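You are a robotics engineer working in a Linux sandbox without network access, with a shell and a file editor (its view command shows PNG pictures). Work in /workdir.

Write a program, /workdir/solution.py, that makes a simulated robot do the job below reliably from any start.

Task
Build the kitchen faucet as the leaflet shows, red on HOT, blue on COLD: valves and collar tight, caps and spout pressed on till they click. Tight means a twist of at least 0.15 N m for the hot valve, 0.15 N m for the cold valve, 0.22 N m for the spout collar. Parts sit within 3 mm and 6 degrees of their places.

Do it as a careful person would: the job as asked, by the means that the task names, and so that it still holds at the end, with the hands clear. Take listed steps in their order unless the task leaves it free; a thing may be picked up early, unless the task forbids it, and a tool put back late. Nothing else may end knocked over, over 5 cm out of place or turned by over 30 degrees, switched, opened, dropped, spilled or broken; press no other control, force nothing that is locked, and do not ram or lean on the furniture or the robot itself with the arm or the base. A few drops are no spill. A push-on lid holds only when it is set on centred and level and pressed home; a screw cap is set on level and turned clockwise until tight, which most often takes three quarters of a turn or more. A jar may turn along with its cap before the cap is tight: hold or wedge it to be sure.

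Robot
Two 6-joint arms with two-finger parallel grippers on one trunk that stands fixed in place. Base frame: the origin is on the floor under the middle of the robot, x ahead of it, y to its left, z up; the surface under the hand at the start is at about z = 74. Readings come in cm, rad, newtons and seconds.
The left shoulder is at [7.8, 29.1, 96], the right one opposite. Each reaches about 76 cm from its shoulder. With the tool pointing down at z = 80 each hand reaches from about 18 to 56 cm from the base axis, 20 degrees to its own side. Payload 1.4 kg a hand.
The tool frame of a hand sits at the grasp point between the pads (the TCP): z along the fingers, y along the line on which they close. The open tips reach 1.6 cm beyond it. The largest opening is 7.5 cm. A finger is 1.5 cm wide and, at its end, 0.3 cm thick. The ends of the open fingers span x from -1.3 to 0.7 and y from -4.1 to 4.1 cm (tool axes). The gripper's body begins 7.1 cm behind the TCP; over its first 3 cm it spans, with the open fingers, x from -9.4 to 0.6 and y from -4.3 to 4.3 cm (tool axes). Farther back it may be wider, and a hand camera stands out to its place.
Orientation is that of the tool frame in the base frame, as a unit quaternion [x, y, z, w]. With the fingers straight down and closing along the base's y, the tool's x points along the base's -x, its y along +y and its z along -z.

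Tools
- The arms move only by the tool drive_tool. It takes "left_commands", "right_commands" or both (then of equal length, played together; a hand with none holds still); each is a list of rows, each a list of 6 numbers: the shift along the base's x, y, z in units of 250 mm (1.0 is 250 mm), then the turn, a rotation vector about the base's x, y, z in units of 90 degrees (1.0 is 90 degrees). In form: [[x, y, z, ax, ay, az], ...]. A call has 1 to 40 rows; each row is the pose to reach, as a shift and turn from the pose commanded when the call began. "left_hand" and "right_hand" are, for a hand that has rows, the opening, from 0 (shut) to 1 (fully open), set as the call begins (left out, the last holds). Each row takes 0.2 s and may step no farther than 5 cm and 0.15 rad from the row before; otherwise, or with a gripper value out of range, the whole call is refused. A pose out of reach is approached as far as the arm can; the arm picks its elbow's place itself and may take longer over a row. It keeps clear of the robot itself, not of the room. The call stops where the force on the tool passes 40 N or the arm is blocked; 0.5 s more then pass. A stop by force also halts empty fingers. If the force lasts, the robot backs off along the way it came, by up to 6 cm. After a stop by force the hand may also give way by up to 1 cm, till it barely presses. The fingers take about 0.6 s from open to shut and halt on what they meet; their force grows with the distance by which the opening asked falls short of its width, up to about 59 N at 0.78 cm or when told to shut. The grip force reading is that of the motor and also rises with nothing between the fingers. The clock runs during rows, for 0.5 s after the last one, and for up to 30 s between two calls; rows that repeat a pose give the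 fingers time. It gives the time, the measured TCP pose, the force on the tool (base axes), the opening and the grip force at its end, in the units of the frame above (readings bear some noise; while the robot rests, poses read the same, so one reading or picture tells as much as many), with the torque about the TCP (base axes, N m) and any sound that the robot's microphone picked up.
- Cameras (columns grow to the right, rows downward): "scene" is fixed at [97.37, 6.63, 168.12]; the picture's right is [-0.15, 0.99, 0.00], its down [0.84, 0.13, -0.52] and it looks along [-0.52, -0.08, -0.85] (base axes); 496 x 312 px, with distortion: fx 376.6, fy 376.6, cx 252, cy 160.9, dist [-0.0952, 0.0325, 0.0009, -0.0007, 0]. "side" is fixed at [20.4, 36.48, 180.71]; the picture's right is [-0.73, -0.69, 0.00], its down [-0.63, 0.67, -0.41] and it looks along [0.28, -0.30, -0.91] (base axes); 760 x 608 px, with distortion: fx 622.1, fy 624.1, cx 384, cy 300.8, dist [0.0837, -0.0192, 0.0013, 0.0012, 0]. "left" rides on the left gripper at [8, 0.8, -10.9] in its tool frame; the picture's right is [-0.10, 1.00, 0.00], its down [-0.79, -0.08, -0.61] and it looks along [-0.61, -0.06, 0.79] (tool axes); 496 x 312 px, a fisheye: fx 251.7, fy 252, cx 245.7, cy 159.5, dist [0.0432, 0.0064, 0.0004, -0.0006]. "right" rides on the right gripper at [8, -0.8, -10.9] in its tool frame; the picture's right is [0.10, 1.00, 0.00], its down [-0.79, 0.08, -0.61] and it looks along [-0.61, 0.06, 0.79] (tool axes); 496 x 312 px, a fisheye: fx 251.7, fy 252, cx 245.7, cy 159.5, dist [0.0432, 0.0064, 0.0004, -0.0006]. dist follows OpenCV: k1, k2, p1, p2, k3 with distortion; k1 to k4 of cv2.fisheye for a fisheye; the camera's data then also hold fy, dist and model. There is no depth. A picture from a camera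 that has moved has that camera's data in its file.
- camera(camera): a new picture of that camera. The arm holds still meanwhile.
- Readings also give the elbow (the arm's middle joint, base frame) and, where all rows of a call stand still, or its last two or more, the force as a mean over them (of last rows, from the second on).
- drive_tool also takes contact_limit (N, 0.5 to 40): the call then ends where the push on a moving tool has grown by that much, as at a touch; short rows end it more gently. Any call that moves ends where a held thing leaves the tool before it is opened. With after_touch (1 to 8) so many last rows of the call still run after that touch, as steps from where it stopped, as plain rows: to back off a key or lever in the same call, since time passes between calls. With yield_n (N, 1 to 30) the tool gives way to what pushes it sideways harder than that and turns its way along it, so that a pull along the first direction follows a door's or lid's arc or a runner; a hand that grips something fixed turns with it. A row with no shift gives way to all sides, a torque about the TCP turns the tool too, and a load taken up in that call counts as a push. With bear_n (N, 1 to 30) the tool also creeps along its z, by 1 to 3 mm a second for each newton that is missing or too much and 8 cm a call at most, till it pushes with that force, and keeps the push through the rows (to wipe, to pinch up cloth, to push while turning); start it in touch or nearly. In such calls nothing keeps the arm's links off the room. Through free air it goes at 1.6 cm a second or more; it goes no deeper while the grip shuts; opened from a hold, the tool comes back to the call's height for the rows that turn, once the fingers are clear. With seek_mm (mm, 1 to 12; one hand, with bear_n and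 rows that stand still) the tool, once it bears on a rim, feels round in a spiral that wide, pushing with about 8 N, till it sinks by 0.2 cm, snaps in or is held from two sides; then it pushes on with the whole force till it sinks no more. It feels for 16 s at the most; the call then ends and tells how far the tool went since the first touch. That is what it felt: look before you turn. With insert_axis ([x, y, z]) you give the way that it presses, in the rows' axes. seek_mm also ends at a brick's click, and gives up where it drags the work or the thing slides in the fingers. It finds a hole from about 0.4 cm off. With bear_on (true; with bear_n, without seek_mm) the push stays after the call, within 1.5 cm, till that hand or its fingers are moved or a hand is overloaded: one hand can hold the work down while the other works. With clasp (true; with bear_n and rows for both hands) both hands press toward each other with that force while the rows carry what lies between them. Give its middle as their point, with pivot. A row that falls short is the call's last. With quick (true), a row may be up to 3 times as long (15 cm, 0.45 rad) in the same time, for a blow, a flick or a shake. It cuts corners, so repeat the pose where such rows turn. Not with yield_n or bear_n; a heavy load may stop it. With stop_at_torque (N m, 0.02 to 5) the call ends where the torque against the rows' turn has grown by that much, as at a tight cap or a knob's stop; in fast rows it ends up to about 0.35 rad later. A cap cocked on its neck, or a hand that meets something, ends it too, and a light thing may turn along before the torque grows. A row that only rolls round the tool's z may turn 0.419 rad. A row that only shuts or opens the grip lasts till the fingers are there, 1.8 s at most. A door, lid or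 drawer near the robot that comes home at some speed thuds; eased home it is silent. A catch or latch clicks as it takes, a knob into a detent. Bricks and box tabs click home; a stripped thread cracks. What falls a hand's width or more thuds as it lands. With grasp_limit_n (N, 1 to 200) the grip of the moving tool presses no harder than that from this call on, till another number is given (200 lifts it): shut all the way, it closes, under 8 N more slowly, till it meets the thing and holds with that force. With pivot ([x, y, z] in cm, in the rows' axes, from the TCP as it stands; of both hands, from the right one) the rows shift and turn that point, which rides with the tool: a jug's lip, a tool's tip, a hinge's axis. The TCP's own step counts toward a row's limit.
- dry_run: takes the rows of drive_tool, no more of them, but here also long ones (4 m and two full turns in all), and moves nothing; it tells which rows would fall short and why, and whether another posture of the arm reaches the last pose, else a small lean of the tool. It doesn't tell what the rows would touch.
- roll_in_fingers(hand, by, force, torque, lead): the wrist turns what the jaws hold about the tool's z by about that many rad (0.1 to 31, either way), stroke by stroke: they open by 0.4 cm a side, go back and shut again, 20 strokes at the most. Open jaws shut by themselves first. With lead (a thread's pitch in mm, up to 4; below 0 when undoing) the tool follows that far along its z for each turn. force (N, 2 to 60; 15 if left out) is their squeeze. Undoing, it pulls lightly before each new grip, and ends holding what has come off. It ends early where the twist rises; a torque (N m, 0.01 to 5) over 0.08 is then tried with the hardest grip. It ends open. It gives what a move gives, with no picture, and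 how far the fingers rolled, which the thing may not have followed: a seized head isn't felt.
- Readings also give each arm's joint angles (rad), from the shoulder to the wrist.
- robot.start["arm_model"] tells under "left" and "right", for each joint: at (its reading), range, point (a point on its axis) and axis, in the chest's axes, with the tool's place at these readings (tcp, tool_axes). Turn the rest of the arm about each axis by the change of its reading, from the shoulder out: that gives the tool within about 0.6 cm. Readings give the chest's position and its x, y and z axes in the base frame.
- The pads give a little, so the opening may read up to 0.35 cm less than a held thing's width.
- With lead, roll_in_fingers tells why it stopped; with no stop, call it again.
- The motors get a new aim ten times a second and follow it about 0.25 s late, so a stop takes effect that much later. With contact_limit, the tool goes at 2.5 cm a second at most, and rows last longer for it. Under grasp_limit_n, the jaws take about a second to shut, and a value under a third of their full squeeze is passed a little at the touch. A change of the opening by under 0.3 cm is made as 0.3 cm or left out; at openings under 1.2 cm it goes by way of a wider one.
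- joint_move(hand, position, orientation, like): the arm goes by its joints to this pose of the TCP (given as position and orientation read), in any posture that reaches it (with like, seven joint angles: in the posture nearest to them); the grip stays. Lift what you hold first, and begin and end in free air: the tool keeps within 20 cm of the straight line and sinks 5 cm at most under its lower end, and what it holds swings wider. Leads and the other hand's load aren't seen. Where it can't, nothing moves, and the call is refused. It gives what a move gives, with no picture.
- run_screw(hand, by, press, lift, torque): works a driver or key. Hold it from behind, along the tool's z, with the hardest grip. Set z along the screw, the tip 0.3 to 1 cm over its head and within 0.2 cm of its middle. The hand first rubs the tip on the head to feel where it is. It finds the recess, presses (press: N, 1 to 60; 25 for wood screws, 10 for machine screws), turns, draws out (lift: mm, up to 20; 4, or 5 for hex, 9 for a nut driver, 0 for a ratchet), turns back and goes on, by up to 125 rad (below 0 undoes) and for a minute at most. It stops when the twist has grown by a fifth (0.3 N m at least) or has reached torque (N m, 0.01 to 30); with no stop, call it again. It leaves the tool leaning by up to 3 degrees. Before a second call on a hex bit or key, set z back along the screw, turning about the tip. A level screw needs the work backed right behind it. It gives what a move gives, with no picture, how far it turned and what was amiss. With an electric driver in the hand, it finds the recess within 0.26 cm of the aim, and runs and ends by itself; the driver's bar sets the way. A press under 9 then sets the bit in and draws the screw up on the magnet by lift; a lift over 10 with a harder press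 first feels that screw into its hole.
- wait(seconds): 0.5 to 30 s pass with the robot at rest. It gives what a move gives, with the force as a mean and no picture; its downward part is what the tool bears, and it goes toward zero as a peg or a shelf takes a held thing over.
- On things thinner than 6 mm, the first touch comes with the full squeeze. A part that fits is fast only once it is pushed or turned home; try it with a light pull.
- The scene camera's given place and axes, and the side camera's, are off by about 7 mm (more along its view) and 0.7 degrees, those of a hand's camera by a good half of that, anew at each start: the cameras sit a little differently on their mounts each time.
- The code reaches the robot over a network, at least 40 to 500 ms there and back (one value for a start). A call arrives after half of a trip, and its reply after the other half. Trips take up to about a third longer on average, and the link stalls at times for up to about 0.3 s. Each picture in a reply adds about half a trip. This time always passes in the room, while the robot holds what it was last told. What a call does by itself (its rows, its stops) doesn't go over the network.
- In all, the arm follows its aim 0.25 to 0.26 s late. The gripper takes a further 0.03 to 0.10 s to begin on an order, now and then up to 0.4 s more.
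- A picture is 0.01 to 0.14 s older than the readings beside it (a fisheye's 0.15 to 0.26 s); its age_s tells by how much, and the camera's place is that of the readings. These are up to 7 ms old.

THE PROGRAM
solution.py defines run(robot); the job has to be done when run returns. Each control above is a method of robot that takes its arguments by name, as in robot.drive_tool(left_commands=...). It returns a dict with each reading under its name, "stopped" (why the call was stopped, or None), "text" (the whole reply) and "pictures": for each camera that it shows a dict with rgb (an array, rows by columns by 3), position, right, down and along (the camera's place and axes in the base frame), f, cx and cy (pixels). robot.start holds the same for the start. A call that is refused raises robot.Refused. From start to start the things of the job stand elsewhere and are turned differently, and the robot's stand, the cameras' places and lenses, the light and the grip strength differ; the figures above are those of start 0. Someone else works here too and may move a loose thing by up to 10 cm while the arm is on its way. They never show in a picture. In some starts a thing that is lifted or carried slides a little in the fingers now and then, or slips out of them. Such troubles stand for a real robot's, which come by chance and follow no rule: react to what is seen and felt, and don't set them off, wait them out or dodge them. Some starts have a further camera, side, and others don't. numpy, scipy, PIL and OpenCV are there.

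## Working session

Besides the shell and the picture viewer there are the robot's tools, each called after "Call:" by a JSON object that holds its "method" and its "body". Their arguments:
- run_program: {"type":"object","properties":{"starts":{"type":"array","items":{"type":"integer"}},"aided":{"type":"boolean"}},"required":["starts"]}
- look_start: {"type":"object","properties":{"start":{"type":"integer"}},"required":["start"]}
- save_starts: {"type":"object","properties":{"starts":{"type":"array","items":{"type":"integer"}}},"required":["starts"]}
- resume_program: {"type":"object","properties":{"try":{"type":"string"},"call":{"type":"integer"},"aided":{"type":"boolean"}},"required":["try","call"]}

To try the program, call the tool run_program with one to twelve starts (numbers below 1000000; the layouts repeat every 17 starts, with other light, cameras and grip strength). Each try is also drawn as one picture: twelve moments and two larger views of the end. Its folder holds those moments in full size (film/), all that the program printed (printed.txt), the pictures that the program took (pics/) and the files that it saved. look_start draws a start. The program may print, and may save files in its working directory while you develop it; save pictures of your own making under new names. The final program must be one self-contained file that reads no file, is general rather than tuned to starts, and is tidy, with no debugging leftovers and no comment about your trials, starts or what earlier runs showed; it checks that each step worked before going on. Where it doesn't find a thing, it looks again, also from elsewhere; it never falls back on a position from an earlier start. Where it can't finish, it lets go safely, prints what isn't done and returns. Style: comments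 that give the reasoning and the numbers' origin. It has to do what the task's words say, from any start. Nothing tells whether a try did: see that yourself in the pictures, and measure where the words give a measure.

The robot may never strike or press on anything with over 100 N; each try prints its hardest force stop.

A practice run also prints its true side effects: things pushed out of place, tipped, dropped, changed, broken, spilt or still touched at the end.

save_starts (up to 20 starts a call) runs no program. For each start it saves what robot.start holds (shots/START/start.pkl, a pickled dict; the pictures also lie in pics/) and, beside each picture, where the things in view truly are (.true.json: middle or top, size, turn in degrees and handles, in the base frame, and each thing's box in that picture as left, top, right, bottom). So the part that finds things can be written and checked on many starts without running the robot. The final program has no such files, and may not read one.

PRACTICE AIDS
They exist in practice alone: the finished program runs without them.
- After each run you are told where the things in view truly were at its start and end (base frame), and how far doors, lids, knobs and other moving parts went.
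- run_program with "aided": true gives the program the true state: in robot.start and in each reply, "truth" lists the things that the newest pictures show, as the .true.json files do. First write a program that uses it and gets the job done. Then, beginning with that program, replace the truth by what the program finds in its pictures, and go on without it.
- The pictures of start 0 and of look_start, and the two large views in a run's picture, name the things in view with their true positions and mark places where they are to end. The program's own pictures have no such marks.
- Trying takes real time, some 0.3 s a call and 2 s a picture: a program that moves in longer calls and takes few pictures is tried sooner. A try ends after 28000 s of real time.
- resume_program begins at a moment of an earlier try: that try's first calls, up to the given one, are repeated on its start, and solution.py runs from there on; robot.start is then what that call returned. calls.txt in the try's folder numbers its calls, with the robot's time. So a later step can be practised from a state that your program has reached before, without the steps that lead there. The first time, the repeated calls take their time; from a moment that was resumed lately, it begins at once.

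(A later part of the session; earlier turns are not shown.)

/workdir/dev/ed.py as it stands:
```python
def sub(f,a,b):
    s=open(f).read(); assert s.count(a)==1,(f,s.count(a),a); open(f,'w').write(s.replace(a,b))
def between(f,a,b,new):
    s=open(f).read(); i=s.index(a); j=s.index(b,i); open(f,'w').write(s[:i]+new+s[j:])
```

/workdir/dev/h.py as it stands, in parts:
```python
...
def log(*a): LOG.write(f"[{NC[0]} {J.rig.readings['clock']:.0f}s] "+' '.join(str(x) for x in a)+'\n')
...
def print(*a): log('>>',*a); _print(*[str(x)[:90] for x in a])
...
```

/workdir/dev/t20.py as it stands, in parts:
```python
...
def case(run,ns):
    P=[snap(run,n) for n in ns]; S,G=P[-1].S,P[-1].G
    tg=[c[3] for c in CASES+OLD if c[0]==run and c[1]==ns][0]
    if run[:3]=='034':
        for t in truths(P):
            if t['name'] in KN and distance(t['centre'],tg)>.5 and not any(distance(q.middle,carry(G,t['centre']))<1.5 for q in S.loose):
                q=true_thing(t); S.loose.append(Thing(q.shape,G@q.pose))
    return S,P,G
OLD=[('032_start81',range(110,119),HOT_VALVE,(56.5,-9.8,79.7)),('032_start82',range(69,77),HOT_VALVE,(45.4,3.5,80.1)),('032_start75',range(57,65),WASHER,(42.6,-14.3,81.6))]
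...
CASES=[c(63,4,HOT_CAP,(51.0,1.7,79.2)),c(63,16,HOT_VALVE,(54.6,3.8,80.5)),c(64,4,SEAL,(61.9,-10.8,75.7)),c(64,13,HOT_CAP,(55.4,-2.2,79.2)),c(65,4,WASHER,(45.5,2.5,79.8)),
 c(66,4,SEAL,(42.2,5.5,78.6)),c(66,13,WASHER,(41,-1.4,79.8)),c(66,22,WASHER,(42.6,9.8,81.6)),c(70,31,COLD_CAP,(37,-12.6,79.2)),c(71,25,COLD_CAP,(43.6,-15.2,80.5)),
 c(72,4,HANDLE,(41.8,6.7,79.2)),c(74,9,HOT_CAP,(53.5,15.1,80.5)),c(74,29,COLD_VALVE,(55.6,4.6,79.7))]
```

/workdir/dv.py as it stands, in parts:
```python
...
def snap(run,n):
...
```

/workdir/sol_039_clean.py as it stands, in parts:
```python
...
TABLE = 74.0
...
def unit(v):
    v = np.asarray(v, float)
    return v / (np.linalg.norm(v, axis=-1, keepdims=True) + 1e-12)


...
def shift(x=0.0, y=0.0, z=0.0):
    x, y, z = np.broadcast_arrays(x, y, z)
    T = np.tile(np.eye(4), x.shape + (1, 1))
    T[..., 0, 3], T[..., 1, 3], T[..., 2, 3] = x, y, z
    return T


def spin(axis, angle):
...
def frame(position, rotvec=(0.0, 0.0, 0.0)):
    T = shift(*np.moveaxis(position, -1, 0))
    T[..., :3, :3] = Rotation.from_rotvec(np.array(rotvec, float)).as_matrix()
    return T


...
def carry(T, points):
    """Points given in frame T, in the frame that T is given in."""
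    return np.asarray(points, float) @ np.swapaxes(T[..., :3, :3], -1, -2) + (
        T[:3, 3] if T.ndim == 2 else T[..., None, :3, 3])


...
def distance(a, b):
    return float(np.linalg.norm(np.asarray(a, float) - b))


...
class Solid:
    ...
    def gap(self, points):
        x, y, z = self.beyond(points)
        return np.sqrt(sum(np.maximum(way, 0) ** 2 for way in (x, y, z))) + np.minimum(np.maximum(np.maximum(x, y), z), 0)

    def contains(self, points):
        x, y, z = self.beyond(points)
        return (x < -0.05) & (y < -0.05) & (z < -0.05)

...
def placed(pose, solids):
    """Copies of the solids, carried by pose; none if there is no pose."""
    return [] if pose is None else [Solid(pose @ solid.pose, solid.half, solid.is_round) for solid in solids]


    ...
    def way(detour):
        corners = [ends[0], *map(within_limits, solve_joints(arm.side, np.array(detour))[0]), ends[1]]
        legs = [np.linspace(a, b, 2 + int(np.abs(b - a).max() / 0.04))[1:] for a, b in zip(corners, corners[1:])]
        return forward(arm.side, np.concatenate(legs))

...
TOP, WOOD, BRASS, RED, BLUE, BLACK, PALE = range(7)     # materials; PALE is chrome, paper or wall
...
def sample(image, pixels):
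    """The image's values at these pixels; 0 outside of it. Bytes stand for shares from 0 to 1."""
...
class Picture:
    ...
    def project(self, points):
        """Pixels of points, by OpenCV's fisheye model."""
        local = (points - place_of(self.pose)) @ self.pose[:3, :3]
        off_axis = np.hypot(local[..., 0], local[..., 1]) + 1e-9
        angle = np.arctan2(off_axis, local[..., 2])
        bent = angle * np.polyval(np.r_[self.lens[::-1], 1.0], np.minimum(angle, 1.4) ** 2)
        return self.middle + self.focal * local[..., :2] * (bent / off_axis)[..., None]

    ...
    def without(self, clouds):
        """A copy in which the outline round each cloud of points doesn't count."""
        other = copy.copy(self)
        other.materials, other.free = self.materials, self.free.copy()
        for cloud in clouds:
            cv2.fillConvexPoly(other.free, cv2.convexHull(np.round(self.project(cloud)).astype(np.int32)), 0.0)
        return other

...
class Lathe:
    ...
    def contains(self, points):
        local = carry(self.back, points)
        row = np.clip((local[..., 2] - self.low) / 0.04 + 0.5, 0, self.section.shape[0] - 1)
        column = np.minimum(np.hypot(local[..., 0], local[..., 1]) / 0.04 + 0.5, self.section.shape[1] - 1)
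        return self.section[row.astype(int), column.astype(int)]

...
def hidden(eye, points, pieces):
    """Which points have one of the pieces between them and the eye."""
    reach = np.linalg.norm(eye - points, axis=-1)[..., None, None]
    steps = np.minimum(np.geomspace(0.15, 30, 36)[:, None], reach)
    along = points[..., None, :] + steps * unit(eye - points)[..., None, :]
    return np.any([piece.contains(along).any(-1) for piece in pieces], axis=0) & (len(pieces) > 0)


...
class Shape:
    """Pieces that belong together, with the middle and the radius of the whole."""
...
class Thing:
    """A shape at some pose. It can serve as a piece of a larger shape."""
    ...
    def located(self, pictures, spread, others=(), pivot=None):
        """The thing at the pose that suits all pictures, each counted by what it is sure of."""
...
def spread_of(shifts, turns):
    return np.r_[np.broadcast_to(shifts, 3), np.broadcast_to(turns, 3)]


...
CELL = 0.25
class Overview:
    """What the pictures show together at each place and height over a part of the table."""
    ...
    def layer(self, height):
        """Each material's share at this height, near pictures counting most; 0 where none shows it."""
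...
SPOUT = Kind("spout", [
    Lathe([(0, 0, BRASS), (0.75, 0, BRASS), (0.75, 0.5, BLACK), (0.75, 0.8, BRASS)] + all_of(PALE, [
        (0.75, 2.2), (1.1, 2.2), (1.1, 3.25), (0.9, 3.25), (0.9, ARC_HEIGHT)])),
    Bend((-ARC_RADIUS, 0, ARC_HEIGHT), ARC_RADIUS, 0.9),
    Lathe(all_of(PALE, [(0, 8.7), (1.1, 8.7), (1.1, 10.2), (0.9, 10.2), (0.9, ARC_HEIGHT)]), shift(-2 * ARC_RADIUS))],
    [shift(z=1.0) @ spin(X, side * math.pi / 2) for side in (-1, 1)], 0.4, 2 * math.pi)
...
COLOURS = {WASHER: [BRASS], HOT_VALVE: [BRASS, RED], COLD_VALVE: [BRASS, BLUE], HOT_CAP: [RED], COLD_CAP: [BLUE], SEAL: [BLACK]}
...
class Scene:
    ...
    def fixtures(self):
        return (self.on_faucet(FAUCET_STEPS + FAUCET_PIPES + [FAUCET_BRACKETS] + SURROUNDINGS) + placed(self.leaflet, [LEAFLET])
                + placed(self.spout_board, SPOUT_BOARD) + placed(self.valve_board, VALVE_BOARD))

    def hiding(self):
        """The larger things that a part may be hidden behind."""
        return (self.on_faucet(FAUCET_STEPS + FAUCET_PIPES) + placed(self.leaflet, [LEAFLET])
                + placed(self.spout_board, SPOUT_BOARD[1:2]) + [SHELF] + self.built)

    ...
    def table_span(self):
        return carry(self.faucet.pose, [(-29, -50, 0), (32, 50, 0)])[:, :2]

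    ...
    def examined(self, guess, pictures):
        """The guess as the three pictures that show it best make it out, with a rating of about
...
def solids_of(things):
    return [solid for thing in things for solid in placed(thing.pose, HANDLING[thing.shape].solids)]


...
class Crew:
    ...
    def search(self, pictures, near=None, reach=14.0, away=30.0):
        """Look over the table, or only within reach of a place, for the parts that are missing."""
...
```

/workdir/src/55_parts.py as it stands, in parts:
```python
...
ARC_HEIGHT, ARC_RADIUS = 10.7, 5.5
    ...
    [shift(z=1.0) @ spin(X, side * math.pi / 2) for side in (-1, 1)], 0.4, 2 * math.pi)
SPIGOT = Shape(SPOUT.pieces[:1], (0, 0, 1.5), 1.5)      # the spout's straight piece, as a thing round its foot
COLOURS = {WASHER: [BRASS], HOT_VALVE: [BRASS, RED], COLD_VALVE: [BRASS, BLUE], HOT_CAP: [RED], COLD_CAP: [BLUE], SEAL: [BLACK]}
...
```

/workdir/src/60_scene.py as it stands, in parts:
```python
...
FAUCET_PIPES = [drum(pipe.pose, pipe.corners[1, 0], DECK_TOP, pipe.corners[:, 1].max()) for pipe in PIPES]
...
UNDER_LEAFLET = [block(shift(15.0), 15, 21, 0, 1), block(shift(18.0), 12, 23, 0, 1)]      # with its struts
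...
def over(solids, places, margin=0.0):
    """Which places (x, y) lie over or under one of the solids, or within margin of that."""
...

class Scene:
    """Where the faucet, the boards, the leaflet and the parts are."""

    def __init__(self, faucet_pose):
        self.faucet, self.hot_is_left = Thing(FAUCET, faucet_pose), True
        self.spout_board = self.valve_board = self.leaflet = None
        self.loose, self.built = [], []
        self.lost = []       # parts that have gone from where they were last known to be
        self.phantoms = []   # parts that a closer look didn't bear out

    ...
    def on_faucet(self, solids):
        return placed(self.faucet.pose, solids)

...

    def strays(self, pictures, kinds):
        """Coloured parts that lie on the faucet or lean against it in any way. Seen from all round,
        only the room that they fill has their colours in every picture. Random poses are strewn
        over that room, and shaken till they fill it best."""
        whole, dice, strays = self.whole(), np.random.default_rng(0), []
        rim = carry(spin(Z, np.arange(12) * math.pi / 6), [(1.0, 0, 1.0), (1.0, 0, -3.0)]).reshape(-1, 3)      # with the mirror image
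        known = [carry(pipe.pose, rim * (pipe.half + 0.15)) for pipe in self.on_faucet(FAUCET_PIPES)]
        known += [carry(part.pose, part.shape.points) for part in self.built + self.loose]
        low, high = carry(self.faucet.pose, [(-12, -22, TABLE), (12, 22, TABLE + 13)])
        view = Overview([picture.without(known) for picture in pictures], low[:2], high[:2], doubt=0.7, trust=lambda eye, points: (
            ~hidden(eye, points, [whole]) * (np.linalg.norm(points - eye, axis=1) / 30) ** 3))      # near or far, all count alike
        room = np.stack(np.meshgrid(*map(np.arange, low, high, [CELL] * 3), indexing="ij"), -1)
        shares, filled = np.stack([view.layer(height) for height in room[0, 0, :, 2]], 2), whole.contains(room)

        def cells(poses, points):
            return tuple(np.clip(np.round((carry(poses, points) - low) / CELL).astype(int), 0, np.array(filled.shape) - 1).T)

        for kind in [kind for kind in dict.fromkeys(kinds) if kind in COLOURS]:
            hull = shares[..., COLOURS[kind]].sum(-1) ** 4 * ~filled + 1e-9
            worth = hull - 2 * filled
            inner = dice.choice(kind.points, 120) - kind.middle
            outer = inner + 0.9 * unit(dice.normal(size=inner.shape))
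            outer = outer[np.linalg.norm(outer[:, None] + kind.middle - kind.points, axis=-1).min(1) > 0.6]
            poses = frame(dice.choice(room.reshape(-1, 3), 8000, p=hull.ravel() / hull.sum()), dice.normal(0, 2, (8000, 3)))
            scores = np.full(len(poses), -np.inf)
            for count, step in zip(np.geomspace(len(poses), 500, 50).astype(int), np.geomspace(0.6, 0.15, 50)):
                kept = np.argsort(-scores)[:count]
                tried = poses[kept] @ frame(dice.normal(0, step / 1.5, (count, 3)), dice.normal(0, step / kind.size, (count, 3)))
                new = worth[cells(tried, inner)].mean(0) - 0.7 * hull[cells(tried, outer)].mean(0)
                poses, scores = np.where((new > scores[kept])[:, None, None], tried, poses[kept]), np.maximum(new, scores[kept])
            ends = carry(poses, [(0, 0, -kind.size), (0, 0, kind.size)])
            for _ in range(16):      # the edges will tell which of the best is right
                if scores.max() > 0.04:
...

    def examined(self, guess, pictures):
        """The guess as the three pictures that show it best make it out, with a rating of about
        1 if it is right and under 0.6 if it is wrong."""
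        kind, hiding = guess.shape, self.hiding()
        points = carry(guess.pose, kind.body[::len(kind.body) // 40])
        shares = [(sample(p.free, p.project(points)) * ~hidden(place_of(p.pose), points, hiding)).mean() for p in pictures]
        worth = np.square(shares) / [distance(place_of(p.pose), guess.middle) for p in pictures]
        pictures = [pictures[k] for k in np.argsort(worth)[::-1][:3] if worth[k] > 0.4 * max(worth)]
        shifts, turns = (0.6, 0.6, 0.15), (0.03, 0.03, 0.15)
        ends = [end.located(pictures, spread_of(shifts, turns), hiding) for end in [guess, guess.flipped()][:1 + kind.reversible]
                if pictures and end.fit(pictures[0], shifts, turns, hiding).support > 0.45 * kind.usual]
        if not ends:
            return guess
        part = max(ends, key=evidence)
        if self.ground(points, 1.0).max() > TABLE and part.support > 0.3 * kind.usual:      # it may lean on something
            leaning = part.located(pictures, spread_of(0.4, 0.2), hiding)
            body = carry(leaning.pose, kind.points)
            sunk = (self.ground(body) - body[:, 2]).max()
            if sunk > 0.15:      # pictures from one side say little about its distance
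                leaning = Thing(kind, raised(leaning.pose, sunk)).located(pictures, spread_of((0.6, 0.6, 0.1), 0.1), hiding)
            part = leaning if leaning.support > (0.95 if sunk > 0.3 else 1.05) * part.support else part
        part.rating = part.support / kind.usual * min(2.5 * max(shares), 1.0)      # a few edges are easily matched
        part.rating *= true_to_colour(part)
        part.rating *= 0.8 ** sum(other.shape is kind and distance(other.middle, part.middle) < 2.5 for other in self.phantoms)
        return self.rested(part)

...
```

View /workdir/v/s.png

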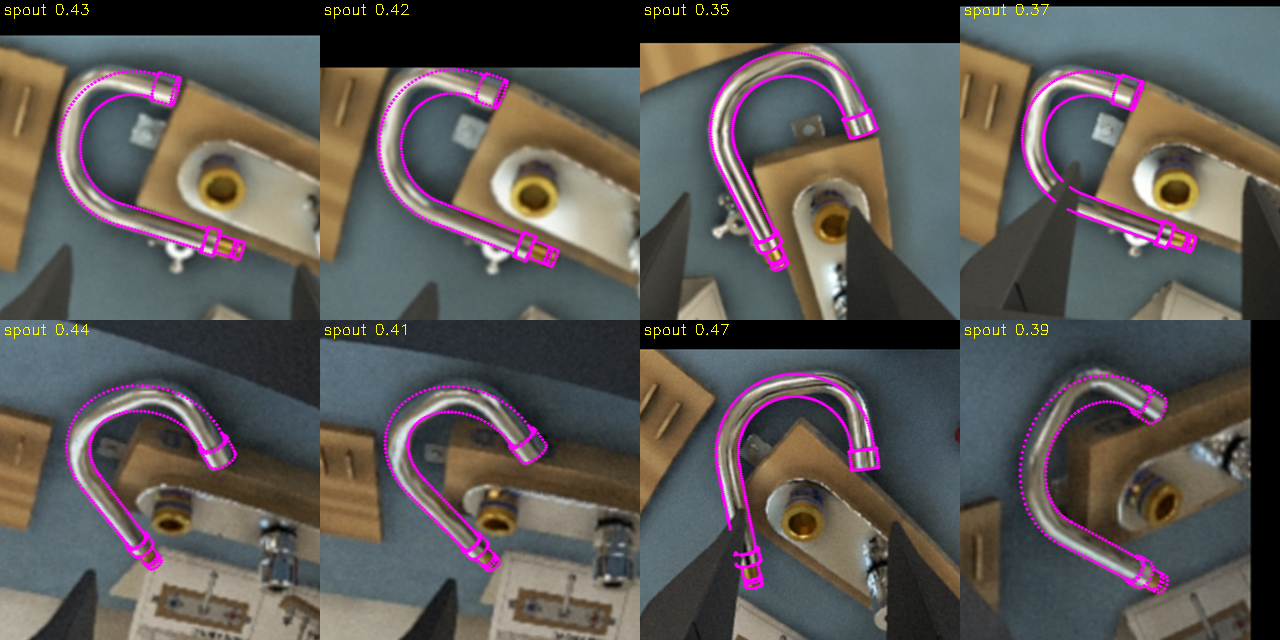

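```bash
cd /workdir && cat > dev/s4.py <<'E'
from dv import *
def fallen(self, pictures, span):
    dice, cell = np.random.default_rng(0), 0.5
    tube = np.r_[[(0, 0, z) for z in np.arange(3, 10.7, 1.0)], [(-5.5+5.5*math.cos(a), 0, 10.7+5.5*math.sin(a)) for a in np.arange(0, 3.5, 0.18)]]-SPOUT.middle
    spigot=np.array([(0, 0, 0.3), (0, 0, 1.2), (0, 0, 1.8)])-SPOUT.middle
    low, high = np.r_[span[0], TABLE], np.r_[span[1], TABLE + 19]
    view = Overview(pictures, *span, cell, doubt=0.7, trust=lambda eye, points: ~hidden(eye, points, self.hiding()))
    room = np.stack(np.meshgrid(*map(np.arange, low, high, [cell] * 3), indexing="ij"), -1)
    shares = np.stack([view.layer(h) for h in room[0,0,:,2]], 2)
    pale=shares[...,PALE]; pale=ndimage.gaussian_filter(pale,0.7)-ndimage.gaussian_filter(pale,4)
    for solid in self.fixtures()+solids_of(self.built): pale[solid.gap(room)<0.3]=-0.1
    brass=shares[...,BRASS]
    def cells(poses, points):
        return tuple(np.clip(np.round((carry(poses, points) - low) / cell).astype(int), 0, np.array(pale.shape) - 1).T)
    def score(poses): return pale[cells(poses,tube)].mean(0)+0.12*brass[cells(poses,spigot)].mean(0)
    N=60000; p=np.maximum(pale,0).astype(float).ravel()**4
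    poses = frame(dice.choice(room.reshape(-1,3),N,p=p/p.sum()),dice.normal(0,2,(N,3))) @ frame(-dice.choice(tube,N))
    scores = score(poses)
    for count, step in zip(np.geomspace(8000, 200, 60).astype(int), np.geomspace(1.5, 0.15, 60)):
        kept = np.argsort(-scores)[:count]
        tried = poses[kept] @ frame(dice.normal(0, step / 1.5, (count, 3)), dice.normal(0, step / 8, (count, 3)))
        new = score(tried)
        poses, scores = np.where((new > scores[kept])[:, None, None], tried, poses[kept]), np.maximum(new, scores[kept])
    res=[]; ends = carry(poses, tube[[0,13,-1]])
    for _ in range(5):
        k=scores.argmax(); res.append((scores[k],Thing(SPOUT, poses[k] @ shift(*-SPOUT.middle))))
        scores[np.linalg.norm(ends - ends[k], axis=-1).max(1) < 3] = -1
    return res
import re
ims=[]
cases=[('040_start92',33,47),('040_start92',50,62),('040_start93',64,79),('040_start93',82,111)]
for s in (87,88,89,90,91,96,97,98):
    m=re.search(r"search pic (\d+) for \['spout'\]",open(f'runs/040_start{s}/log.txt').read())
    if m: cases.append((f'040_start{s}',int(m[1])-13,int(m[1])))
for run,a,b in cases[int(sys.argv[1])::2]:
    P=[snap(run,n) for n in range(a,b+1)]; P=[p for p in P if p.tag=='search']; S=P[-1].S; S.loose=[q for q in S.loose if q.shape is not SPOUT]
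    t=[t for p in P for t in p.truth if 'swan' in t['name']][-1]; c=carry(P[-1].G,t['centre']); print(run,len(P),'truth',c,t['yaw'],t['tilt'])
    t0=time.time(); R=fallen(S,P,S.table_span()); E=[]
    for sc,g in R:
        e=S.examined(g.located(P[:0] or P,spread_of(.4,.06),S.hiding()),P); E.append(e)
    print('  ',round(time.time()-t0),[(round(float(sc),2),round(float(e.rating),2),round(float(distance(e.middle,c)),1)) for (sc,g),e in zip(R,E)])
E
(OMP_NUM_THREADS=1 python3 - 0 < dev/s4.py > /tmp/a.txt 2>&1 & OMP_NUM_THREADS=1 python3 - 1 < dev/s4.py > /tmp/b.txt 2>&1; wait); cat /tmp/a.txt /tmp/b.txt
```

```text
040_start92 12 truth [ 45.2  -20.47  75.9 ] 98.0 98
   7 [(0.46, 0.96, 0.3), (0.43, 0.74, 7.6), (0.43, 0.63, 8.7), (0.42, 0.87, 3.3), (0.42, 0.85, 1.5)]
040_start93 12 truth [36.55 -6.88 77.3 ] 35.0 107
   5 [(0.45, 0.37, 34.6), (0.45, 0.0, 35.5), (0.45, 1.05, 0.4), (0.43, 0.0, 34.3), (0.43, 0.0, 35.0)]
040_start87 11 truth [ 43.96 -29.74  76.3 ] 146.0 90
   3 [(0.52, 0.0, 34.9), (0.51, 0.0, 34.6), (0.5, 0.97, 34.8), (0.5, 0.0, 35.4), (0.5, 0.0, 34.8)]
040_start89 11 truth [ 49.83 -12.44  76.1 ] -69.0 73
   4 [(0.47, 0.8, 0.8), (0.43, 0.0, 48.0), (0.43, 0.0, 45.6), (0.43, 0.0, 44.4), (0.42, 0.0, 43.4)]
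040_start91 12 truth [ 48.82 -19.64  75.6 ] -134.0 86
   5 [(0.44, 0.78, 0.4), (0.4, 0.0, 39.6), (0.4, 0.0, 40.8), (0.38, 0.0, 37.1), (0.38, 0.0, 39.9)]
040_start97 7 truth [ 46.55 -26.92  76.5 ] 56.0 92
   2 [(0.55, 0.0, 33.7), (0.55, 0.0, 36.9), (0.54, 0.0, 34.9), (0.52, 0.0, 35.7), (0.52, 0.0, 33.7)]
040_start92 12 truth [ 45.2  -20.47  75.9 ] 98.0 98
   5 [(0.56, 0.97, 0.1), (0.52, 0.47, 29.6), (0.49, 0.0, 30.2), (0.48, 0.0, 32.8), (0.48, 0.64, 26.6)]
040_start93 30 truth [36.55 -6.88 77.3 ] 35.0 107
   8 [(0.51, 1.09, 0.3), (0.43, 1.07, 0.8), (0.43, 0.0, 52.2), (0.42, 0.0, 63.3), (0.42, 0.0, 60.0)]
040_start88 12 truth [ 45.05 -33.09  76.4 ] 83.0 90
   3 [(0.53, 0.0, 31.2), (0.52, 0.65, 33.1), (0.5, 0.45, 30.0), (0.5, 0.0, 33.4), (0.5, 0.0, 36.7)]
040_start90 9 truth [ 59.86 -22.96  75.4 ] -54.0 85
   3 [(0.53, 0.0, 49.9), (0.53, 0.0, 49.6), (0.53, 0.0, 48.9), (0.53, 0.0, 48.3), (0.52, 0.0, 46.8)]
040_start96 9 truth [ 58.65 -30.6   76.4 ] 85.0 101
   3 [(0.51, 0.0, 33.8), (0.49, 0.0, 35.6), (0.49, 0.0, 35.1), (0.49, 0.0, 35.6), (0.48, 0.0, 37.9)]
040_start98 9 truth [ 56.31 -30.94  76.  ] 86.0 97
   4 [(0.5, 0.74, 0.4), (0.47, 0.0, 37.6), (0.46, 0.0, 37.4), (0.45, 0.53, 2.0), (0.43, 0.0, 36.0)]
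```

```bash
cd /workdir && python3 - <<'E'
exec(open('dev/ed.py').read())
between('src/60_scene.py','    def strays(self, pictures, kinds):','    def examined(self, guess, pictures):','''    def strays(self, pictures, kinds):
        """Parts that lie on the faucet or lean against it in any way. Seen from all round, only the
        room that they fill has their colours in every picture. The spout has no colour, but is slender and pale."""
        whole, dice, strays = self.whole(), np.random.default_rng(0), []
        rim = carry(spin(Z, np.arange(12) * math.pi / 6), [(1.0, 0, 1.0), (1.0, 0, -3.0)]).reshape(-1, 3)      # with the mirror image
        known = [carry(pipe.pose, rim * (pipe.half + 0.15)) for pipe in self.on_faucet(FAUCET_PIPES)]
        known += [carry(part.pose, part.shape.points) for part in self.built + self.loose]
        reach = np.array([12, 22]) + 6 * (SPOUT in kinds)
        low, high = carry(self.faucet.pose, [(*-reach, TABLE), (*reach, TABLE + reach[0] + 1)])
        view = Overview([picture.without(known) for picture in pictures], low[:2], high[:2], doubt=0.7, trust=lambda eye, points: (
            ~hidden(eye, points, [whole]) * (np.linalg.norm(points - eye, axis=1) / 30) ** 3))      # near or far, all count alike
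        room = np.stack(np.meshgrid(*map(np.arange, low, high, [CELL] * 3), indexing="ij"), -1)
        shares, filled = np.stack([view.layer(height) for height in room[0, 0, :, 2]], 2), whole.contains(room)
        for kind in [kind for kind in dict.fromkeys(kinds) if kind in COLOURS or kind is SPOUT]:
            if kind is SPOUT:
                pale = shares[..., PALE] + shares[..., BRASS]
                hull = np.maximum(ndimage.gaussian_filter(pale, 1) - ndimage.gaussian_filter(pale, 2.0 / CELL), 0) ** 2
                hull *= ~over(placed(self.leaflet, UNDER_LEAFLET), room, 1.0)
            else:
                hull = shares[..., COLOURS[kind]].sum(-1) ** 4
            strays += [Thing(kind, pose).located(pictures, spread_of(0.4, min(0.2, 0.8 / kind.size)), self.hiding())
                       for pose in filling(kind, room, hull * ~filled + 1e-9, filled, dice)]
        return strays

''')
sub('src/60_scene.py','''class Scene:
    """Where the faucet''','''def filling(kind, room, hull, filled, dice):
    """Up to 16 unlike poses in which a part fills the hull, which has a worth for each cell of the
    room, and leaves the filled cells alone. Random poses are strewn over the hull, and shaken into it."""
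    def cells(poses, points):
        return tuple(np.clip(np.round((carry(poses, points) - room[0, 0, 0]) / CELL).astype(int), 0, np.array(hull.shape) - 1).T)

    inner, worth, many = dice.choice(kind.points, 120) - kind.middle, hull - 2 * filled, 40000 if kind is SPOUT else 8000
    outer = inner + 0.9 * unit(dice.normal(size=inner.shape))
    outer = outer[np.linalg.norm(outer[:, None] + kind.middle - kind.points, axis=-1).min(1) > 0.6]
    poses = frame(dice.choice(room.reshape(-1, 3), many, p=hull.ravel() / hull.sum()), dice.normal(0, 2, (many, 3)))
    poses, scores = poses @ frame(-dice.choice(inner, many)), np.full(many, -np.inf)
    for count, step in zip(np.geomspace(many, 500, 50).astype(int), np.geomspace(max(0.6, 0.15 * kind.size), 0.15, 50)):
        kept = np.argsort(-scores)[:count]
        tried = poses[kept] @ frame(dice.normal(0, step / 1.5, (count, 3)), dice.normal(0, step / kind.size, (count, 3)))
        new = worth[cells(tried, inner)].mean(0) - 0.7 * hull[cells(tried, outer)].mean(0)
        poses, scores = np.where((new > scores[kept])[:, None, None], tried, poses[kept]), np.maximum(new, scores[kept])
    ends, best = carry(poses, [(0, 0, -kind.size), (0, 0, kind.size)]), []
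    while len(best) < 16 and scores.max() > 0.04:      # the edges will tell which of them is right
        best.append(poses[scores.argmax()] @ shift(*-kind.middle))
        scores[np.linalg.norm(ends - ends[scores.argmax()], axis=-1).max(1) < 0.5 * kind.size] = 0
    return best


class Scene:
    """Where the faucet''')
E
cat > dev/s2.py <<'E'
from dv import *
import re
cases=[('040_start92',33,47),('040_start92',50,62),('040_start93',64,79),('040_start93',82,111)]
for s in (89,91):
    m=re.search(r"search pic (\d+) for \['spout'\]",open(f'runs/040_start{s}/log.txt').read())
    if m: cases.append((f'040_start{s}',int(m[1])-13,int(m[1])))
for run,a,b in cases[int(sys.argv[1])::2]:
    P=[snap(run,n) for n in range(a,b+1)]; P=[p for p in P if p.tag=='search']; S=P[-1].S; S.loose=[q for q in S.loose if q.shape is not SPOUT]
    t=[t for p in P for t in p.truth if 'swan' in t['name']][-1]; c=carry(P[-1].G,t['centre']); 
    P=[p for p in P if sample(p.free,p.project(c[None]))[0]>.5][:7]; t0=time.time(); print(run,len(P),'truth',c,t['yaw'],t['tilt'])
    E=[S.examined(g,P) for g in S.strays(P,[SPOUT])]
    print('  ',round(time.time()-t0),[(round(float(e.rating),2),round(float(distance(e.middle,c)),1)) for e in E])
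E
(OMP_NUM_THREADS=1 python3 - 0 < dev/s2.py > /tmp/a.txt 2>&1 & OMP_NUM_THREADS=1 python3 - 1 < dev/s2.py > /tmp/b.txt 2>&1; wait); cat /tmp/a.txt /tmp/b.txt; grep -l "search_faucet" runs/03[246]*/log.txt | wc -l; grep -l strays dev/*.py
```

```text
040_start92 7 truth [ 45.2  -20.47  75.9 ] 98.0 98
   17 [(0.78, 0.9), (0.58, 8.9), (0.66, 4.2), (0.56, 10.1), (0.82, 3.6), (0.59, 10.9), (0.61, 7.7), (0.0, 10.5), (0.0, 7.2), (0.68, 5.1), (0.71, 5.3), (0.0, 10.1), (0.0, 9.5), (0.0, 9.0), (0.0, 6.0), (0.0, 9.2)]
040_start93 7 truth [36.55 -6.88 77.3 ] 35.0 107
   16 [(0.71, 0.6), (1.07, 0.6), (0.56, 1.4), (0.63, 2.6), (0.63, 3.4), (0.0, 13.0), (0.0, 15.4), (0.0, 11.2), (0.0, 13.5), (0.0, 9.2), (0.0, 10.8), (0.55, 3.5), (0.0, 10.5), (0.0, 13.5), (0.5, 4.1), (0.0, 6.4)]
040_start89 7 truth [ 49.83 -12.44  76.1 ] -69.0 73
   15 [(0.79, 0.5), (0.0, 40.6), (0.0, 3.1), (0.0, 1.9), (0.0, 1.2), (0.0, 39.3), (0.0, 36.2), (0.0, 40.2), (0.0, 10.5), (0.48, 3.2), (0.0, 1.4), (0.0, 39.0), (0.0, 30.7), (0.0, 2.5), (0.54, 1.6), (0.0, 8.6)]
040_start92 7 truth [ 45.2  -20.47  75.9 ] 98.0 98
   18 [(0.6, 1.4), (0.56, 7.8), (0.0, 9.9), (0.46, 11.3), (0.48, 11.1), (0.52, 3.1), (0.0, 10.9), (0.5, 5.6), (0.3, 9.9), (0.0, 8.7), (0.0, 6.1), (0.0, 8.8), (0.0, 7.9), (0.0, 7.2), (0.0, 7.2), (0.46, 5.2)]
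040_start93 7 truth [36.55 -6.88 77.3 ] 35.0 107
   15 [(1.04, 0.4), (0.63, 2.1), (0.0, 13.3), (0.82, 2.3), (0.54, 8.8), (0.0, 10.3), (0.58, 4.0), (0.0, 10.9), (0.0, 9.4), (0.0, 8.0), (0.0, 13.5), (0.71, 3.5), (0.0, 12.0), (0.0, 9.9), (0.59, 2.6), (0.0, 12.5)]
040_start91 7 truth [ 48.82 -19.64  75.6 ] -134.0 86
   15 [(0.0, 2.3), (0.0, 9.2), (0.0, 1.7), (0.0, 8.8), (0.39, 6.4), (0.58, 1.7), (0.0, 8.5), (0.0, 6.3), (0.52, 1.0), (0.0, 8.2), (0.39, 4.7), (0.0, 25.6), (0.0, 12.5), (0.0, 25.7), (0.0, 7.6), (0.0, 43.5)]
4
dev/s2.py
dev/t21.py
dev/t22.py
```

```bash
cd /workdir && python3 - <<'E'
exec(open('dev/ed.py').read())
between('src/60_scene.py','        for kind in [kind for kind in dict.fromkeys(kinds) if kind in COLOURS or kind is SPOUT]:','    def examined(self, guess, pictures):','''        for kind in [kind for kind in dict.fromkeys(kinds) if kind in COLOURS or kind is SPOUT]:
            if kind is SPOUT:
                slender = ndimage.gaussian_filter(shares[..., PALE], 1.4) - ndimage.gaussian_filter(shares[..., PALE], 8)
                slender[filled | over(placed(self.leaflet, UNDER_LEAFLET), room, 1.0)] = -0.1
                probes = [(slender, SPOUT_CORE[3:] - kind.middle), (0.15 * shares[..., BRASS], SPOUT_CORE[:3] - kind.middle)]
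            else:
                hull, inner = shares[..., COLOURS[kind]].sum(-1) ** 4 * ~filled, dice.choice(kind.points, 120) - kind.middle
                outer = inner + 0.9 * unit(dice.normal(size=inner.shape))
                outer = outer[np.linalg.norm(outer[:, None] + kind.middle - kind.points, axis=-1).min(1) > 0.6]
                probes = [(hull - 2 * filled, inner), (-0.7 * hull, outer)]
            strays += [Thing(kind, pose @ shift(*-kind.middle)).located(pictures, spread_of(0.4, min(0.2, 0.8 / kind.size)), self.hiding())
                       for pose in best_poses(room, probes, kind.size, dice)]
        return strays

''')
between('src/60_scene.py','def filling(kind, room, hull, filled, dice):','class Scene:','''def best_poses(room, probes, size, dice):
    """Up to 16 unlike poses that score best. Each probe is a worth for each cell of the room, and the
    points of a thing of that size that gather it. Random poses are strewn by the first probe, and shaken."""
    def score(poses):
        cells = [np.round((carry(poses, points) - room[0, 0, 0]) / CELL).astype(int) for _, points in probes]
        return sum(worth[tuple(np.clip(mine, 0, np.array(worth.shape) - 1).T)].mean(0) for (worth, _), mine in zip(probes, cells))

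    odds, many = np.maximum(probes[0][0], 1e-6).ravel().astype(float) ** 2, int(max(8000, 500 * size ** 2))
    poses = frame(dice.choice(room.reshape(-1, 3), many, p=odds / odds.sum()), dice.normal(0, 2, (many, 3)))
    poses, scores = poses @ frame(-dice.choice(probes[0][1], many)), np.full(many, -np.inf)
    for count, step in zip(np.geomspace(many, 500, 50).astype(int), np.geomspace(max(0.6, 0.15 * size), 0.15, 50)):
        kept = np.argsort(-scores)[:count]
        tried = poses[kept] @ frame(dice.normal(0, step / 1.5, (count, 3)), dice.normal(0, step / size, (count, 3)))
        new = score(tried)
        poses, scores = np.where((new > scores[kept])[:, None, None], tried, poses[kept]), np.maximum(new, scores[kept])
    ends, best = carry(poses, [(0, 0, -size), (0, 0, size)]), []
    while len(best) < 16 and scores.max() > 0.04:      # the edges will tell which of them is right
        best.append(poses[scores.argmax()])
        scores[np.linalg.norm(ends - ends[scores.argmax()], axis=-1).max(1) < 0.5 * size] = 0
    return best


''')
sub('src/55_parts.py','''SPIGOT = Shape(''','''SPOUT_CORE = np.r_[[(0, 0, z) for z in (0.3, 1.2, 1.8, *range(3, 11))],      # along its middle line, the brass foot first
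                   carry(shift(-ARC_RADIUS, 0, ARC_HEIGHT) @ spin(Y, -np.arange(0, 3.5, 0.18)), [(ARC_RADIUS, 0, 0)])[:, 0]]
SPIGOT = Shape(''')
E
(OMP_NUM_THREADS=1 python3 - 0 < dev/s2.py > /tmp/a.txt 2>&1 & OMP_NUM_THREADS=1 python3 - 1 < dev/s2.py > /tmp/b.txt 2>&1; wait); cat /tmp/a.txt /tmp/b.txt | cut -c1-150; cat dev/t22.py
```

```text
040_start92 7 truth [ 45.2  -20.47  75.9 ] 98.0 98
   18 [(0.88, 2.0), (0.84, 8.7), (0.95, 0.3), (0.67, 8.3), (0.63, 8.7), (0.0, 10.2), (0.0, 8.8), (0.66, 6.4), (0.69, 3.3), (0.5, 8.6), (0.0, 10.3), (0
040_start93 7 truth [36.55 -6.88 77.3 ] 35.0 107
   16 [(1.09, 0.5), (0.56, 2.5), (0.96, 2.9), (0.0, 12.7), (0.76, 4.5), (0.7, 0.6), (0.68, 6.1), (0.0, 6.5), (0.67, 3.2), (0.4, 12.9), (0.9, 1.4), (0.
040_start89 7 truth [ 49.83 -12.44  76.1 ] -69.0 73
   12 [(0.77, 0.7), (0.66, 1.6), (0.0, 40.3), (0.0, 38.3), (0.29, 42.4), (0.0, 39.7), (0.79, 41.3), (0.0, 40.2), (0.0, 37.6), (0.0, 40.6), (0.0, 37.8)
040_start92 7 truth [ 45.2  -20.47  75.9 ] 98.0 98
   18 [(0.97, 0.1), (0.37, 8.3), (0.45, 6.8), (0.44, 11.2), (0.6, 8.5), (0.65, 9.6), (0.42, 9.2), (0.44, 9.1), (0.0, 9.5), (0.0, 10.1), (0.48, 8.9), (
040_start93 7 truth [36.55 -6.88 77.3 ] 35.0 107
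   18 [(1.01, 0.7), (0.95, 0.4), (0.76, 3.3), (0.72, 6.1), (0.71, 4.9), (0.93, 3.2), (0.0, 8.1), (0.5, 9.0), (0.42, 10.2), (0.6, 9.8), (0.93, 1.1), (0
040_start91 7 truth [ 48.82 -19.64  75.6 ] -134.0 86
   10 [(0.0, 42.5), (0.0, 43.7), (0.0, 44.4), (0.0, 42.7), (0.0, 43.2), (0.0, 41.4), (0.0, 39.7), (0.0, 42.1), (0.0, 41.6), (0.0, 41.5), (0.76, 0.6), 
exec(open('dev/t20.py').read())
for i in eval(sys.argv[1]):
  if i not in (1,2,4,5,6,7,12,13,14,15): continue
  run,ns,k,p=(CASES+OLD)[i]
  S,P,G=case(run,ns); pt=carry(G,p)
  print(i,k.name,*[f'[{g.score:.2f} {g.middle-pt} t{math.degrees(math.acos(np.clip(g.pose[2,2],-1,1))):.0f}]' for g in S.strays(P,[k],4)])
```

```bash
cd /workdir && cat dev/t21.py; head -30 dev/t20.py | cut -c1-220
```

```text
exec(open('dev/t20.py').read())
for i in eval(sys.argv[1]):
  run,ns,k,p=(CASES+OLD)[i]
  S,P,G=case(run,ns); pt=carry(G,p); t0=time.time()
  out=[]
  span=pt[:2]-12,pt[:2]+12
  for tag,gs in (('G',S.guesses(P,[k],span,6)),('S',S.strays(P,[k],16))):
    for g in gs:
        q=S.examined(g if tag=='G' else g.located(P,spread_of(.4,.2),S.hiding()),P)
        out.append((q.rating,tag,getattr(g,'score',0),distance(g.middle,pt),distance(q.middle,pt),math.degrees(math.acos(np.clip(q.pose[2,2],-1,1)))))
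  out.sort(key=lambda r:-r[0])
  good=[o for o in out if o[4]<0.7]; bad=[o for o in out if o[4]>=.7]
  f=lambda L:' '.join(f'{t}{r:.2f}(s{s:.2f} d{d0:.1f}>{d:.1f} t{a:.0f})' for r,t,s,d0,d,a in L)
  print(i,run[-2:],k.name,f'{time.time()-t0:.0f}s GOOD',f(good[:3]),'| BAD',f(bad[:3]))
from dv import *
def case(run,ns):
    P=[snap(run,n) for n in ns]; S,G=P[-1].S,P[-1].G
    tg=[c[3] for c in CASES+OLD if c[0]==run and c[1]==ns][0]
    if run[:3]=='034':
        for t in truths(P):
            if t['name'] in KN and distance(t['centre'],tg)>.5 and not any(distance(q.middle,carry(G,t['centre']))<1.5 for q in S.loose):
                q=true_thing(t); S.loose.append(Thing(q.shape,G@q.pose))
    return S,P,G
OLD=[('032_start81',range(110,119),HOT_VALVE,(56.5,-9.8,79.7)),('032_start82',range(69,77),HOT_VALVE,(45.4,3.5,80.1)),('032_start75',range(57,65),WASHER,(42.6,-14.3,81.6))]
def c(s,a,k,p): return (f'034_start{s}',range(a,a+6),k,p)
CASES=[c(63,4,HOT_CAP,(51.0,1.7,79.2)),c(63,16,HOT_VALVE,(54.6,3.8,80.5)),c(64,4,SEAL,(61.9,-10.8,75.7)),c(64,13,HOT_CAP,(55.4,-2.2,79.2)),c(65,4,WASHER,(45.5,2.5,79.8)),
 c(66,4,SEAL,(42.2,5.5,78.6)),c(66,13,WASHER,(41,-1.4,79.8)),c(66,22,WASHER,(42.6,9.8,81.6)),c(70,31,COLD_CAP,(37,-12.6,79.2)),c(71,25,COLD_CAP,(43.6,-15.2,80.5)),
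 c(72,4,HANDLE,(41.8,6.7,79.2)),c(74,9,HOT_CAP,(53.5,15.1,80.5)),c(74,29,COLD_VALVE,(55.6,4.6,79.7))]
```

```bash
cd /workdir && cat > dev/t23.py <<'E'
exec(open('dev/t20.py').read())
if sys.argv[1]=='old': exec(open('src_old14/60_scene.py').read())
for i,(run,ns,k,p) in enumerate(CASES+OLD):
  if k not in COLOURS: continue
  S,P,G=case(run,ns); pt=carry(G,p); t0=time.time()
  out=sorted([(round(float(q.rating),2),round(float(distance(q.middle,pt)),1)) for q in [S.examined(g,P) for g in S.strays(P,[k])]],reverse=True)
  print(i,k.name,f'{time.time()-t0:.0f}s GOOD',[o for o in out if o[1]<.7][:2],'BAD',[o for o in out if o[1]>=.7][:2])
E
(OMP_NUM_THREADS=1 python3 - old < dev/t23.py > /tmp/a.txt 2>&1 & OMP_NUM_THREADS=1 python3 - new < dev/t23.py > /tmp/b.txt 2>&1; wait); paste -d'\n' /tmp/a.txt /tmp/b.txt
```

```text
0 hot cap 6s GOOD [(0.74, 0.2), (0.74, 0.2)] BAD []
0 hot cap 6s GOOD [(0.74, 0.2), (0.74, 0.2)] BAD []
1 hot valve 8s GOOD [(0.96, 0.3), (0.95, 0.3)] BAD [(0.0, 3.4), (0.0, 3.2)]
1 hot valve 8s GOOD [(0.96, 0.3), (0.95, 0.3)] BAD [(0.0, 3.4), (0.0, 3.2)]
2 seal 6s GOOD [(0.91, 0.3), (0.91, 0.3)] BAD [(0.42, 1.7), (0.0, 2.1)]
2 seal 6s GOOD [(0.91, 0.3), (0.91, 0.3)] BAD [(0.42, 1.7), (0.0, 2.1)]
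3 hot cap 6s GOOD [(0.67, 0.3), (0.67, 0.3)] BAD []
3 hot cap 6s GOOD [(0.67, 0.3), (0.67, 0.3)] BAD []
4 washer 6s GOOD [(0.93, 0.3), (0.91, 0.3)] BAD [(0.66, 1.3), (0.53, 1.2)]
4 washer 6s GOOD [(0.93, 0.3), (0.91, 0.3)] BAD [(0.66, 1.3), (0.53, 1.2)]
5 seal 8s GOOD [(1.2, 0.2), (1.2, 0.2)] BAD []
5 seal 8s GOOD [(1.2, 0.2), (1.2, 0.2)] BAD []
6 washer 6s GOOD [(0.0, 0.6), (0.0, 0.4)] BAD [(0.42, 1.1), (0.41, 1.4)]
6 washer 6s GOOD [(0.0, 0.6), (0.0, 0.4)] BAD [(0.42, 1.1), (0.41, 1.4)]
7 washer 5s GOOD [] BAD [(0.43, 13.8), (0.3, 16.0)]
7 washer 5s GOOD [] BAD [(0.43, 13.8), (0.3, 16.0)]
8 cold cap 7s GOOD [(1.09, 0.3), (1.08, 0.3)] BAD [(0.42, 0.7)]
8 cold cap 7s GOOD [(1.09, 0.3), (1.08, 0.3)] BAD [(0.42, 0.7)]
9 cold cap 3s GOOD [] BAD []
9 cold cap 3s GOOD [] BAD []
11 hot cap 5s GOOD [(0.49, 0.5), (0.46, 0.3)] BAD [(0.25, 0.9), (0.0, 1.6)]
11 hot cap 5s GOOD [(0.49, 0.5), (0.46, 0.3)] BAD [(0.25, 0.9), (0.0, 1.6)]
12 cold valve 8s GOOD [(1.07, 0.1), (1.0, 0.2)] BAD [(0.3, 2.2), (0.19, 3.4)]
12 cold valve 8s GOOD [(1.07, 0.1), (1.0, 0.2)] BAD [(0.3, 2.2), (0.19, 3.4)]
13 hot valve 10s GOOD [(0.87, 0.2), (0.87, 0.2)] BAD [(0.0, 3.4), (0.0, 3.3)]
13 hot valve 10s GOOD [(0.87, 0.2), (0.87, 0.2)] BAD [(0.0, 3.4), (0.0, 3.3)]
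14 hot valve 10s GOOD [(0.89, 0.2), (0.89, 0.2)] BAD [(0.38, 2.2), (0.0, 3.3)]
14 hot valve 10s GOOD [(0.89, 0.2), (0.89, 0.2)] BAD [(0.38, 2.2), (0.0, 3.3)]
15 washer 8s GOOD [(0.0, 0.5)] BAD [(0.43, 1.2), (0.41, 1.6)]
15 washer 7s GOOD [(0.0, 0.5)] BAD [(0.43, 1.2), (0.41, 1.6)]
```

```bash
cd /workdir && sed -i "s|exec(open('src_old14/60_scene.py').read())|import dv; exec(open('src_old14/60_scene.py').read(),dv.__dict__)|" dev/t23.py && sed -i "s|^if sys.argv\[1\]=='old': import dv; exec|import dv\nif sys.argv[1]=='old': exec|" dev/t23.py && OMP_NUM_THREADS=2 python3 - old < dev/t23.py > /tmp/a.txt 2>&1; paste -d'\n' /tmp/a.txt /tmp/b.txt
```

```text
0 hot cap 6s GOOD [(0.74, 0.2), (0.74, 0.1)] BAD []
0 hot cap 6s GOOD [(0.74, 0.2), (0.74, 0.2)] BAD []
1 hot valve 7s GOOD [(0.96, 0.3), (0.96, 0.3)] BAD [(0.0, 3.3), (0.0, 3.3)]
1 hot valve 8s GOOD [(0.96, 0.3), (0.95, 0.3)] BAD [(0.0, 3.4), (0.0, 3.2)]
2 seal 6s GOOD [(0.91, 0.3), (0.91, 0.3)] BAD [(0.0, 2.1), (0.0, 1.9)]
2 seal 6s GOOD [(0.91, 0.3), (0.91, 0.3)] BAD [(0.42, 1.7), (0.0, 2.1)]
3 hot cap 6s GOOD [(0.69, 0.1), (0.68, 0.3)] BAD []
3 hot cap 6s GOOD [(0.67, 0.3), (0.67, 0.3)] BAD []
4 washer 6s GOOD [(0.92, 0.3), (0.92, 0.3)] BAD [(0.51, 1.2), (0.5, 1.5)]
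4 washer 6s GOOD [(0.93, 0.3), (0.91, 0.3)] BAD [(0.66, 1.3), (0.53, 1.2)]
5 seal 8s GOOD [(1.2, 0.1), (1.2, 0.1)] BAD [(0.57, 1.0)]
5 seal 8s GOOD [(1.2, 0.2), (1.2, 0.2)] BAD []
6 washer 6s GOOD [] BAD [(0.46, 1.1), (0.42, 1.1)]
6 washer 6s GOOD [(0.0, 0.6), (0.0, 0.4)] BAD [(0.42, 1.1), (0.41, 1.4)]
7 washer 5s GOOD [] BAD [(0.44, 13.0), (0.38, 14.9)]
7 washer 5s GOOD [] BAD [(0.43, 13.8), (0.3, 16.0)]
8 cold cap 7s GOOD [(1.09, 0.3), (1.06, 0.2)] BAD []
8 cold cap 7s GOOD [(1.09, 0.3), (1.08, 0.3)] BAD [(0.42, 0.7)]
9 cold cap 3s GOOD [(0.8, 0.0)] BAD []
9 cold cap 3s GOOD [] BAD []
11 hot cap 6s GOOD [(0.49, 0.5), (0.4, 0.4)] BAD [(0.31, 0.8), (0.0, 1.4)]
11 hot cap 5s GOOD [(0.49, 0.5), (0.46, 0.3)] BAD [(0.25, 0.9), (0.0, 1.6)]
12 cold valve 9s GOOD [(1.01, 0.2), (0.99, 0.2)] BAD [(0.43, 0.9), (0.22, 3.4)]
12 cold valve 8s GOOD [(1.07, 0.1), (1.0, 0.2)] BAD [(0.3, 2.2), (0.19, 3.4)]
13 hot valve 10s GOOD [(0.87, 0.2), (0.86, 0.3)] BAD [(0.0, 3.3), (0.0, 3.2)]
13 hot valve 10s GOOD [(0.87, 0.2), (0.87, 0.2)] BAD [(0.0, 3.4), (0.0, 3.3)]
14 hot valve 9s GOOD [(0.88, 0.3), (0.88, 0.2)] BAD [(0.0, 3.4), (0.0, 3.1)]
14 hot valve 10s GOOD [(0.89, 0.2), (0.89, 0.2)] BAD [(0.38, 2.2), (0.0, 3.3)]
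15 washer 7s GOOD [] BAD [(0.42, 1.3), (0.0, 2.5)]
15 washer 7s GOOD [(0.0, 0.5)] BAD [(0.43, 1.2), (0.41, 1.6)]
```

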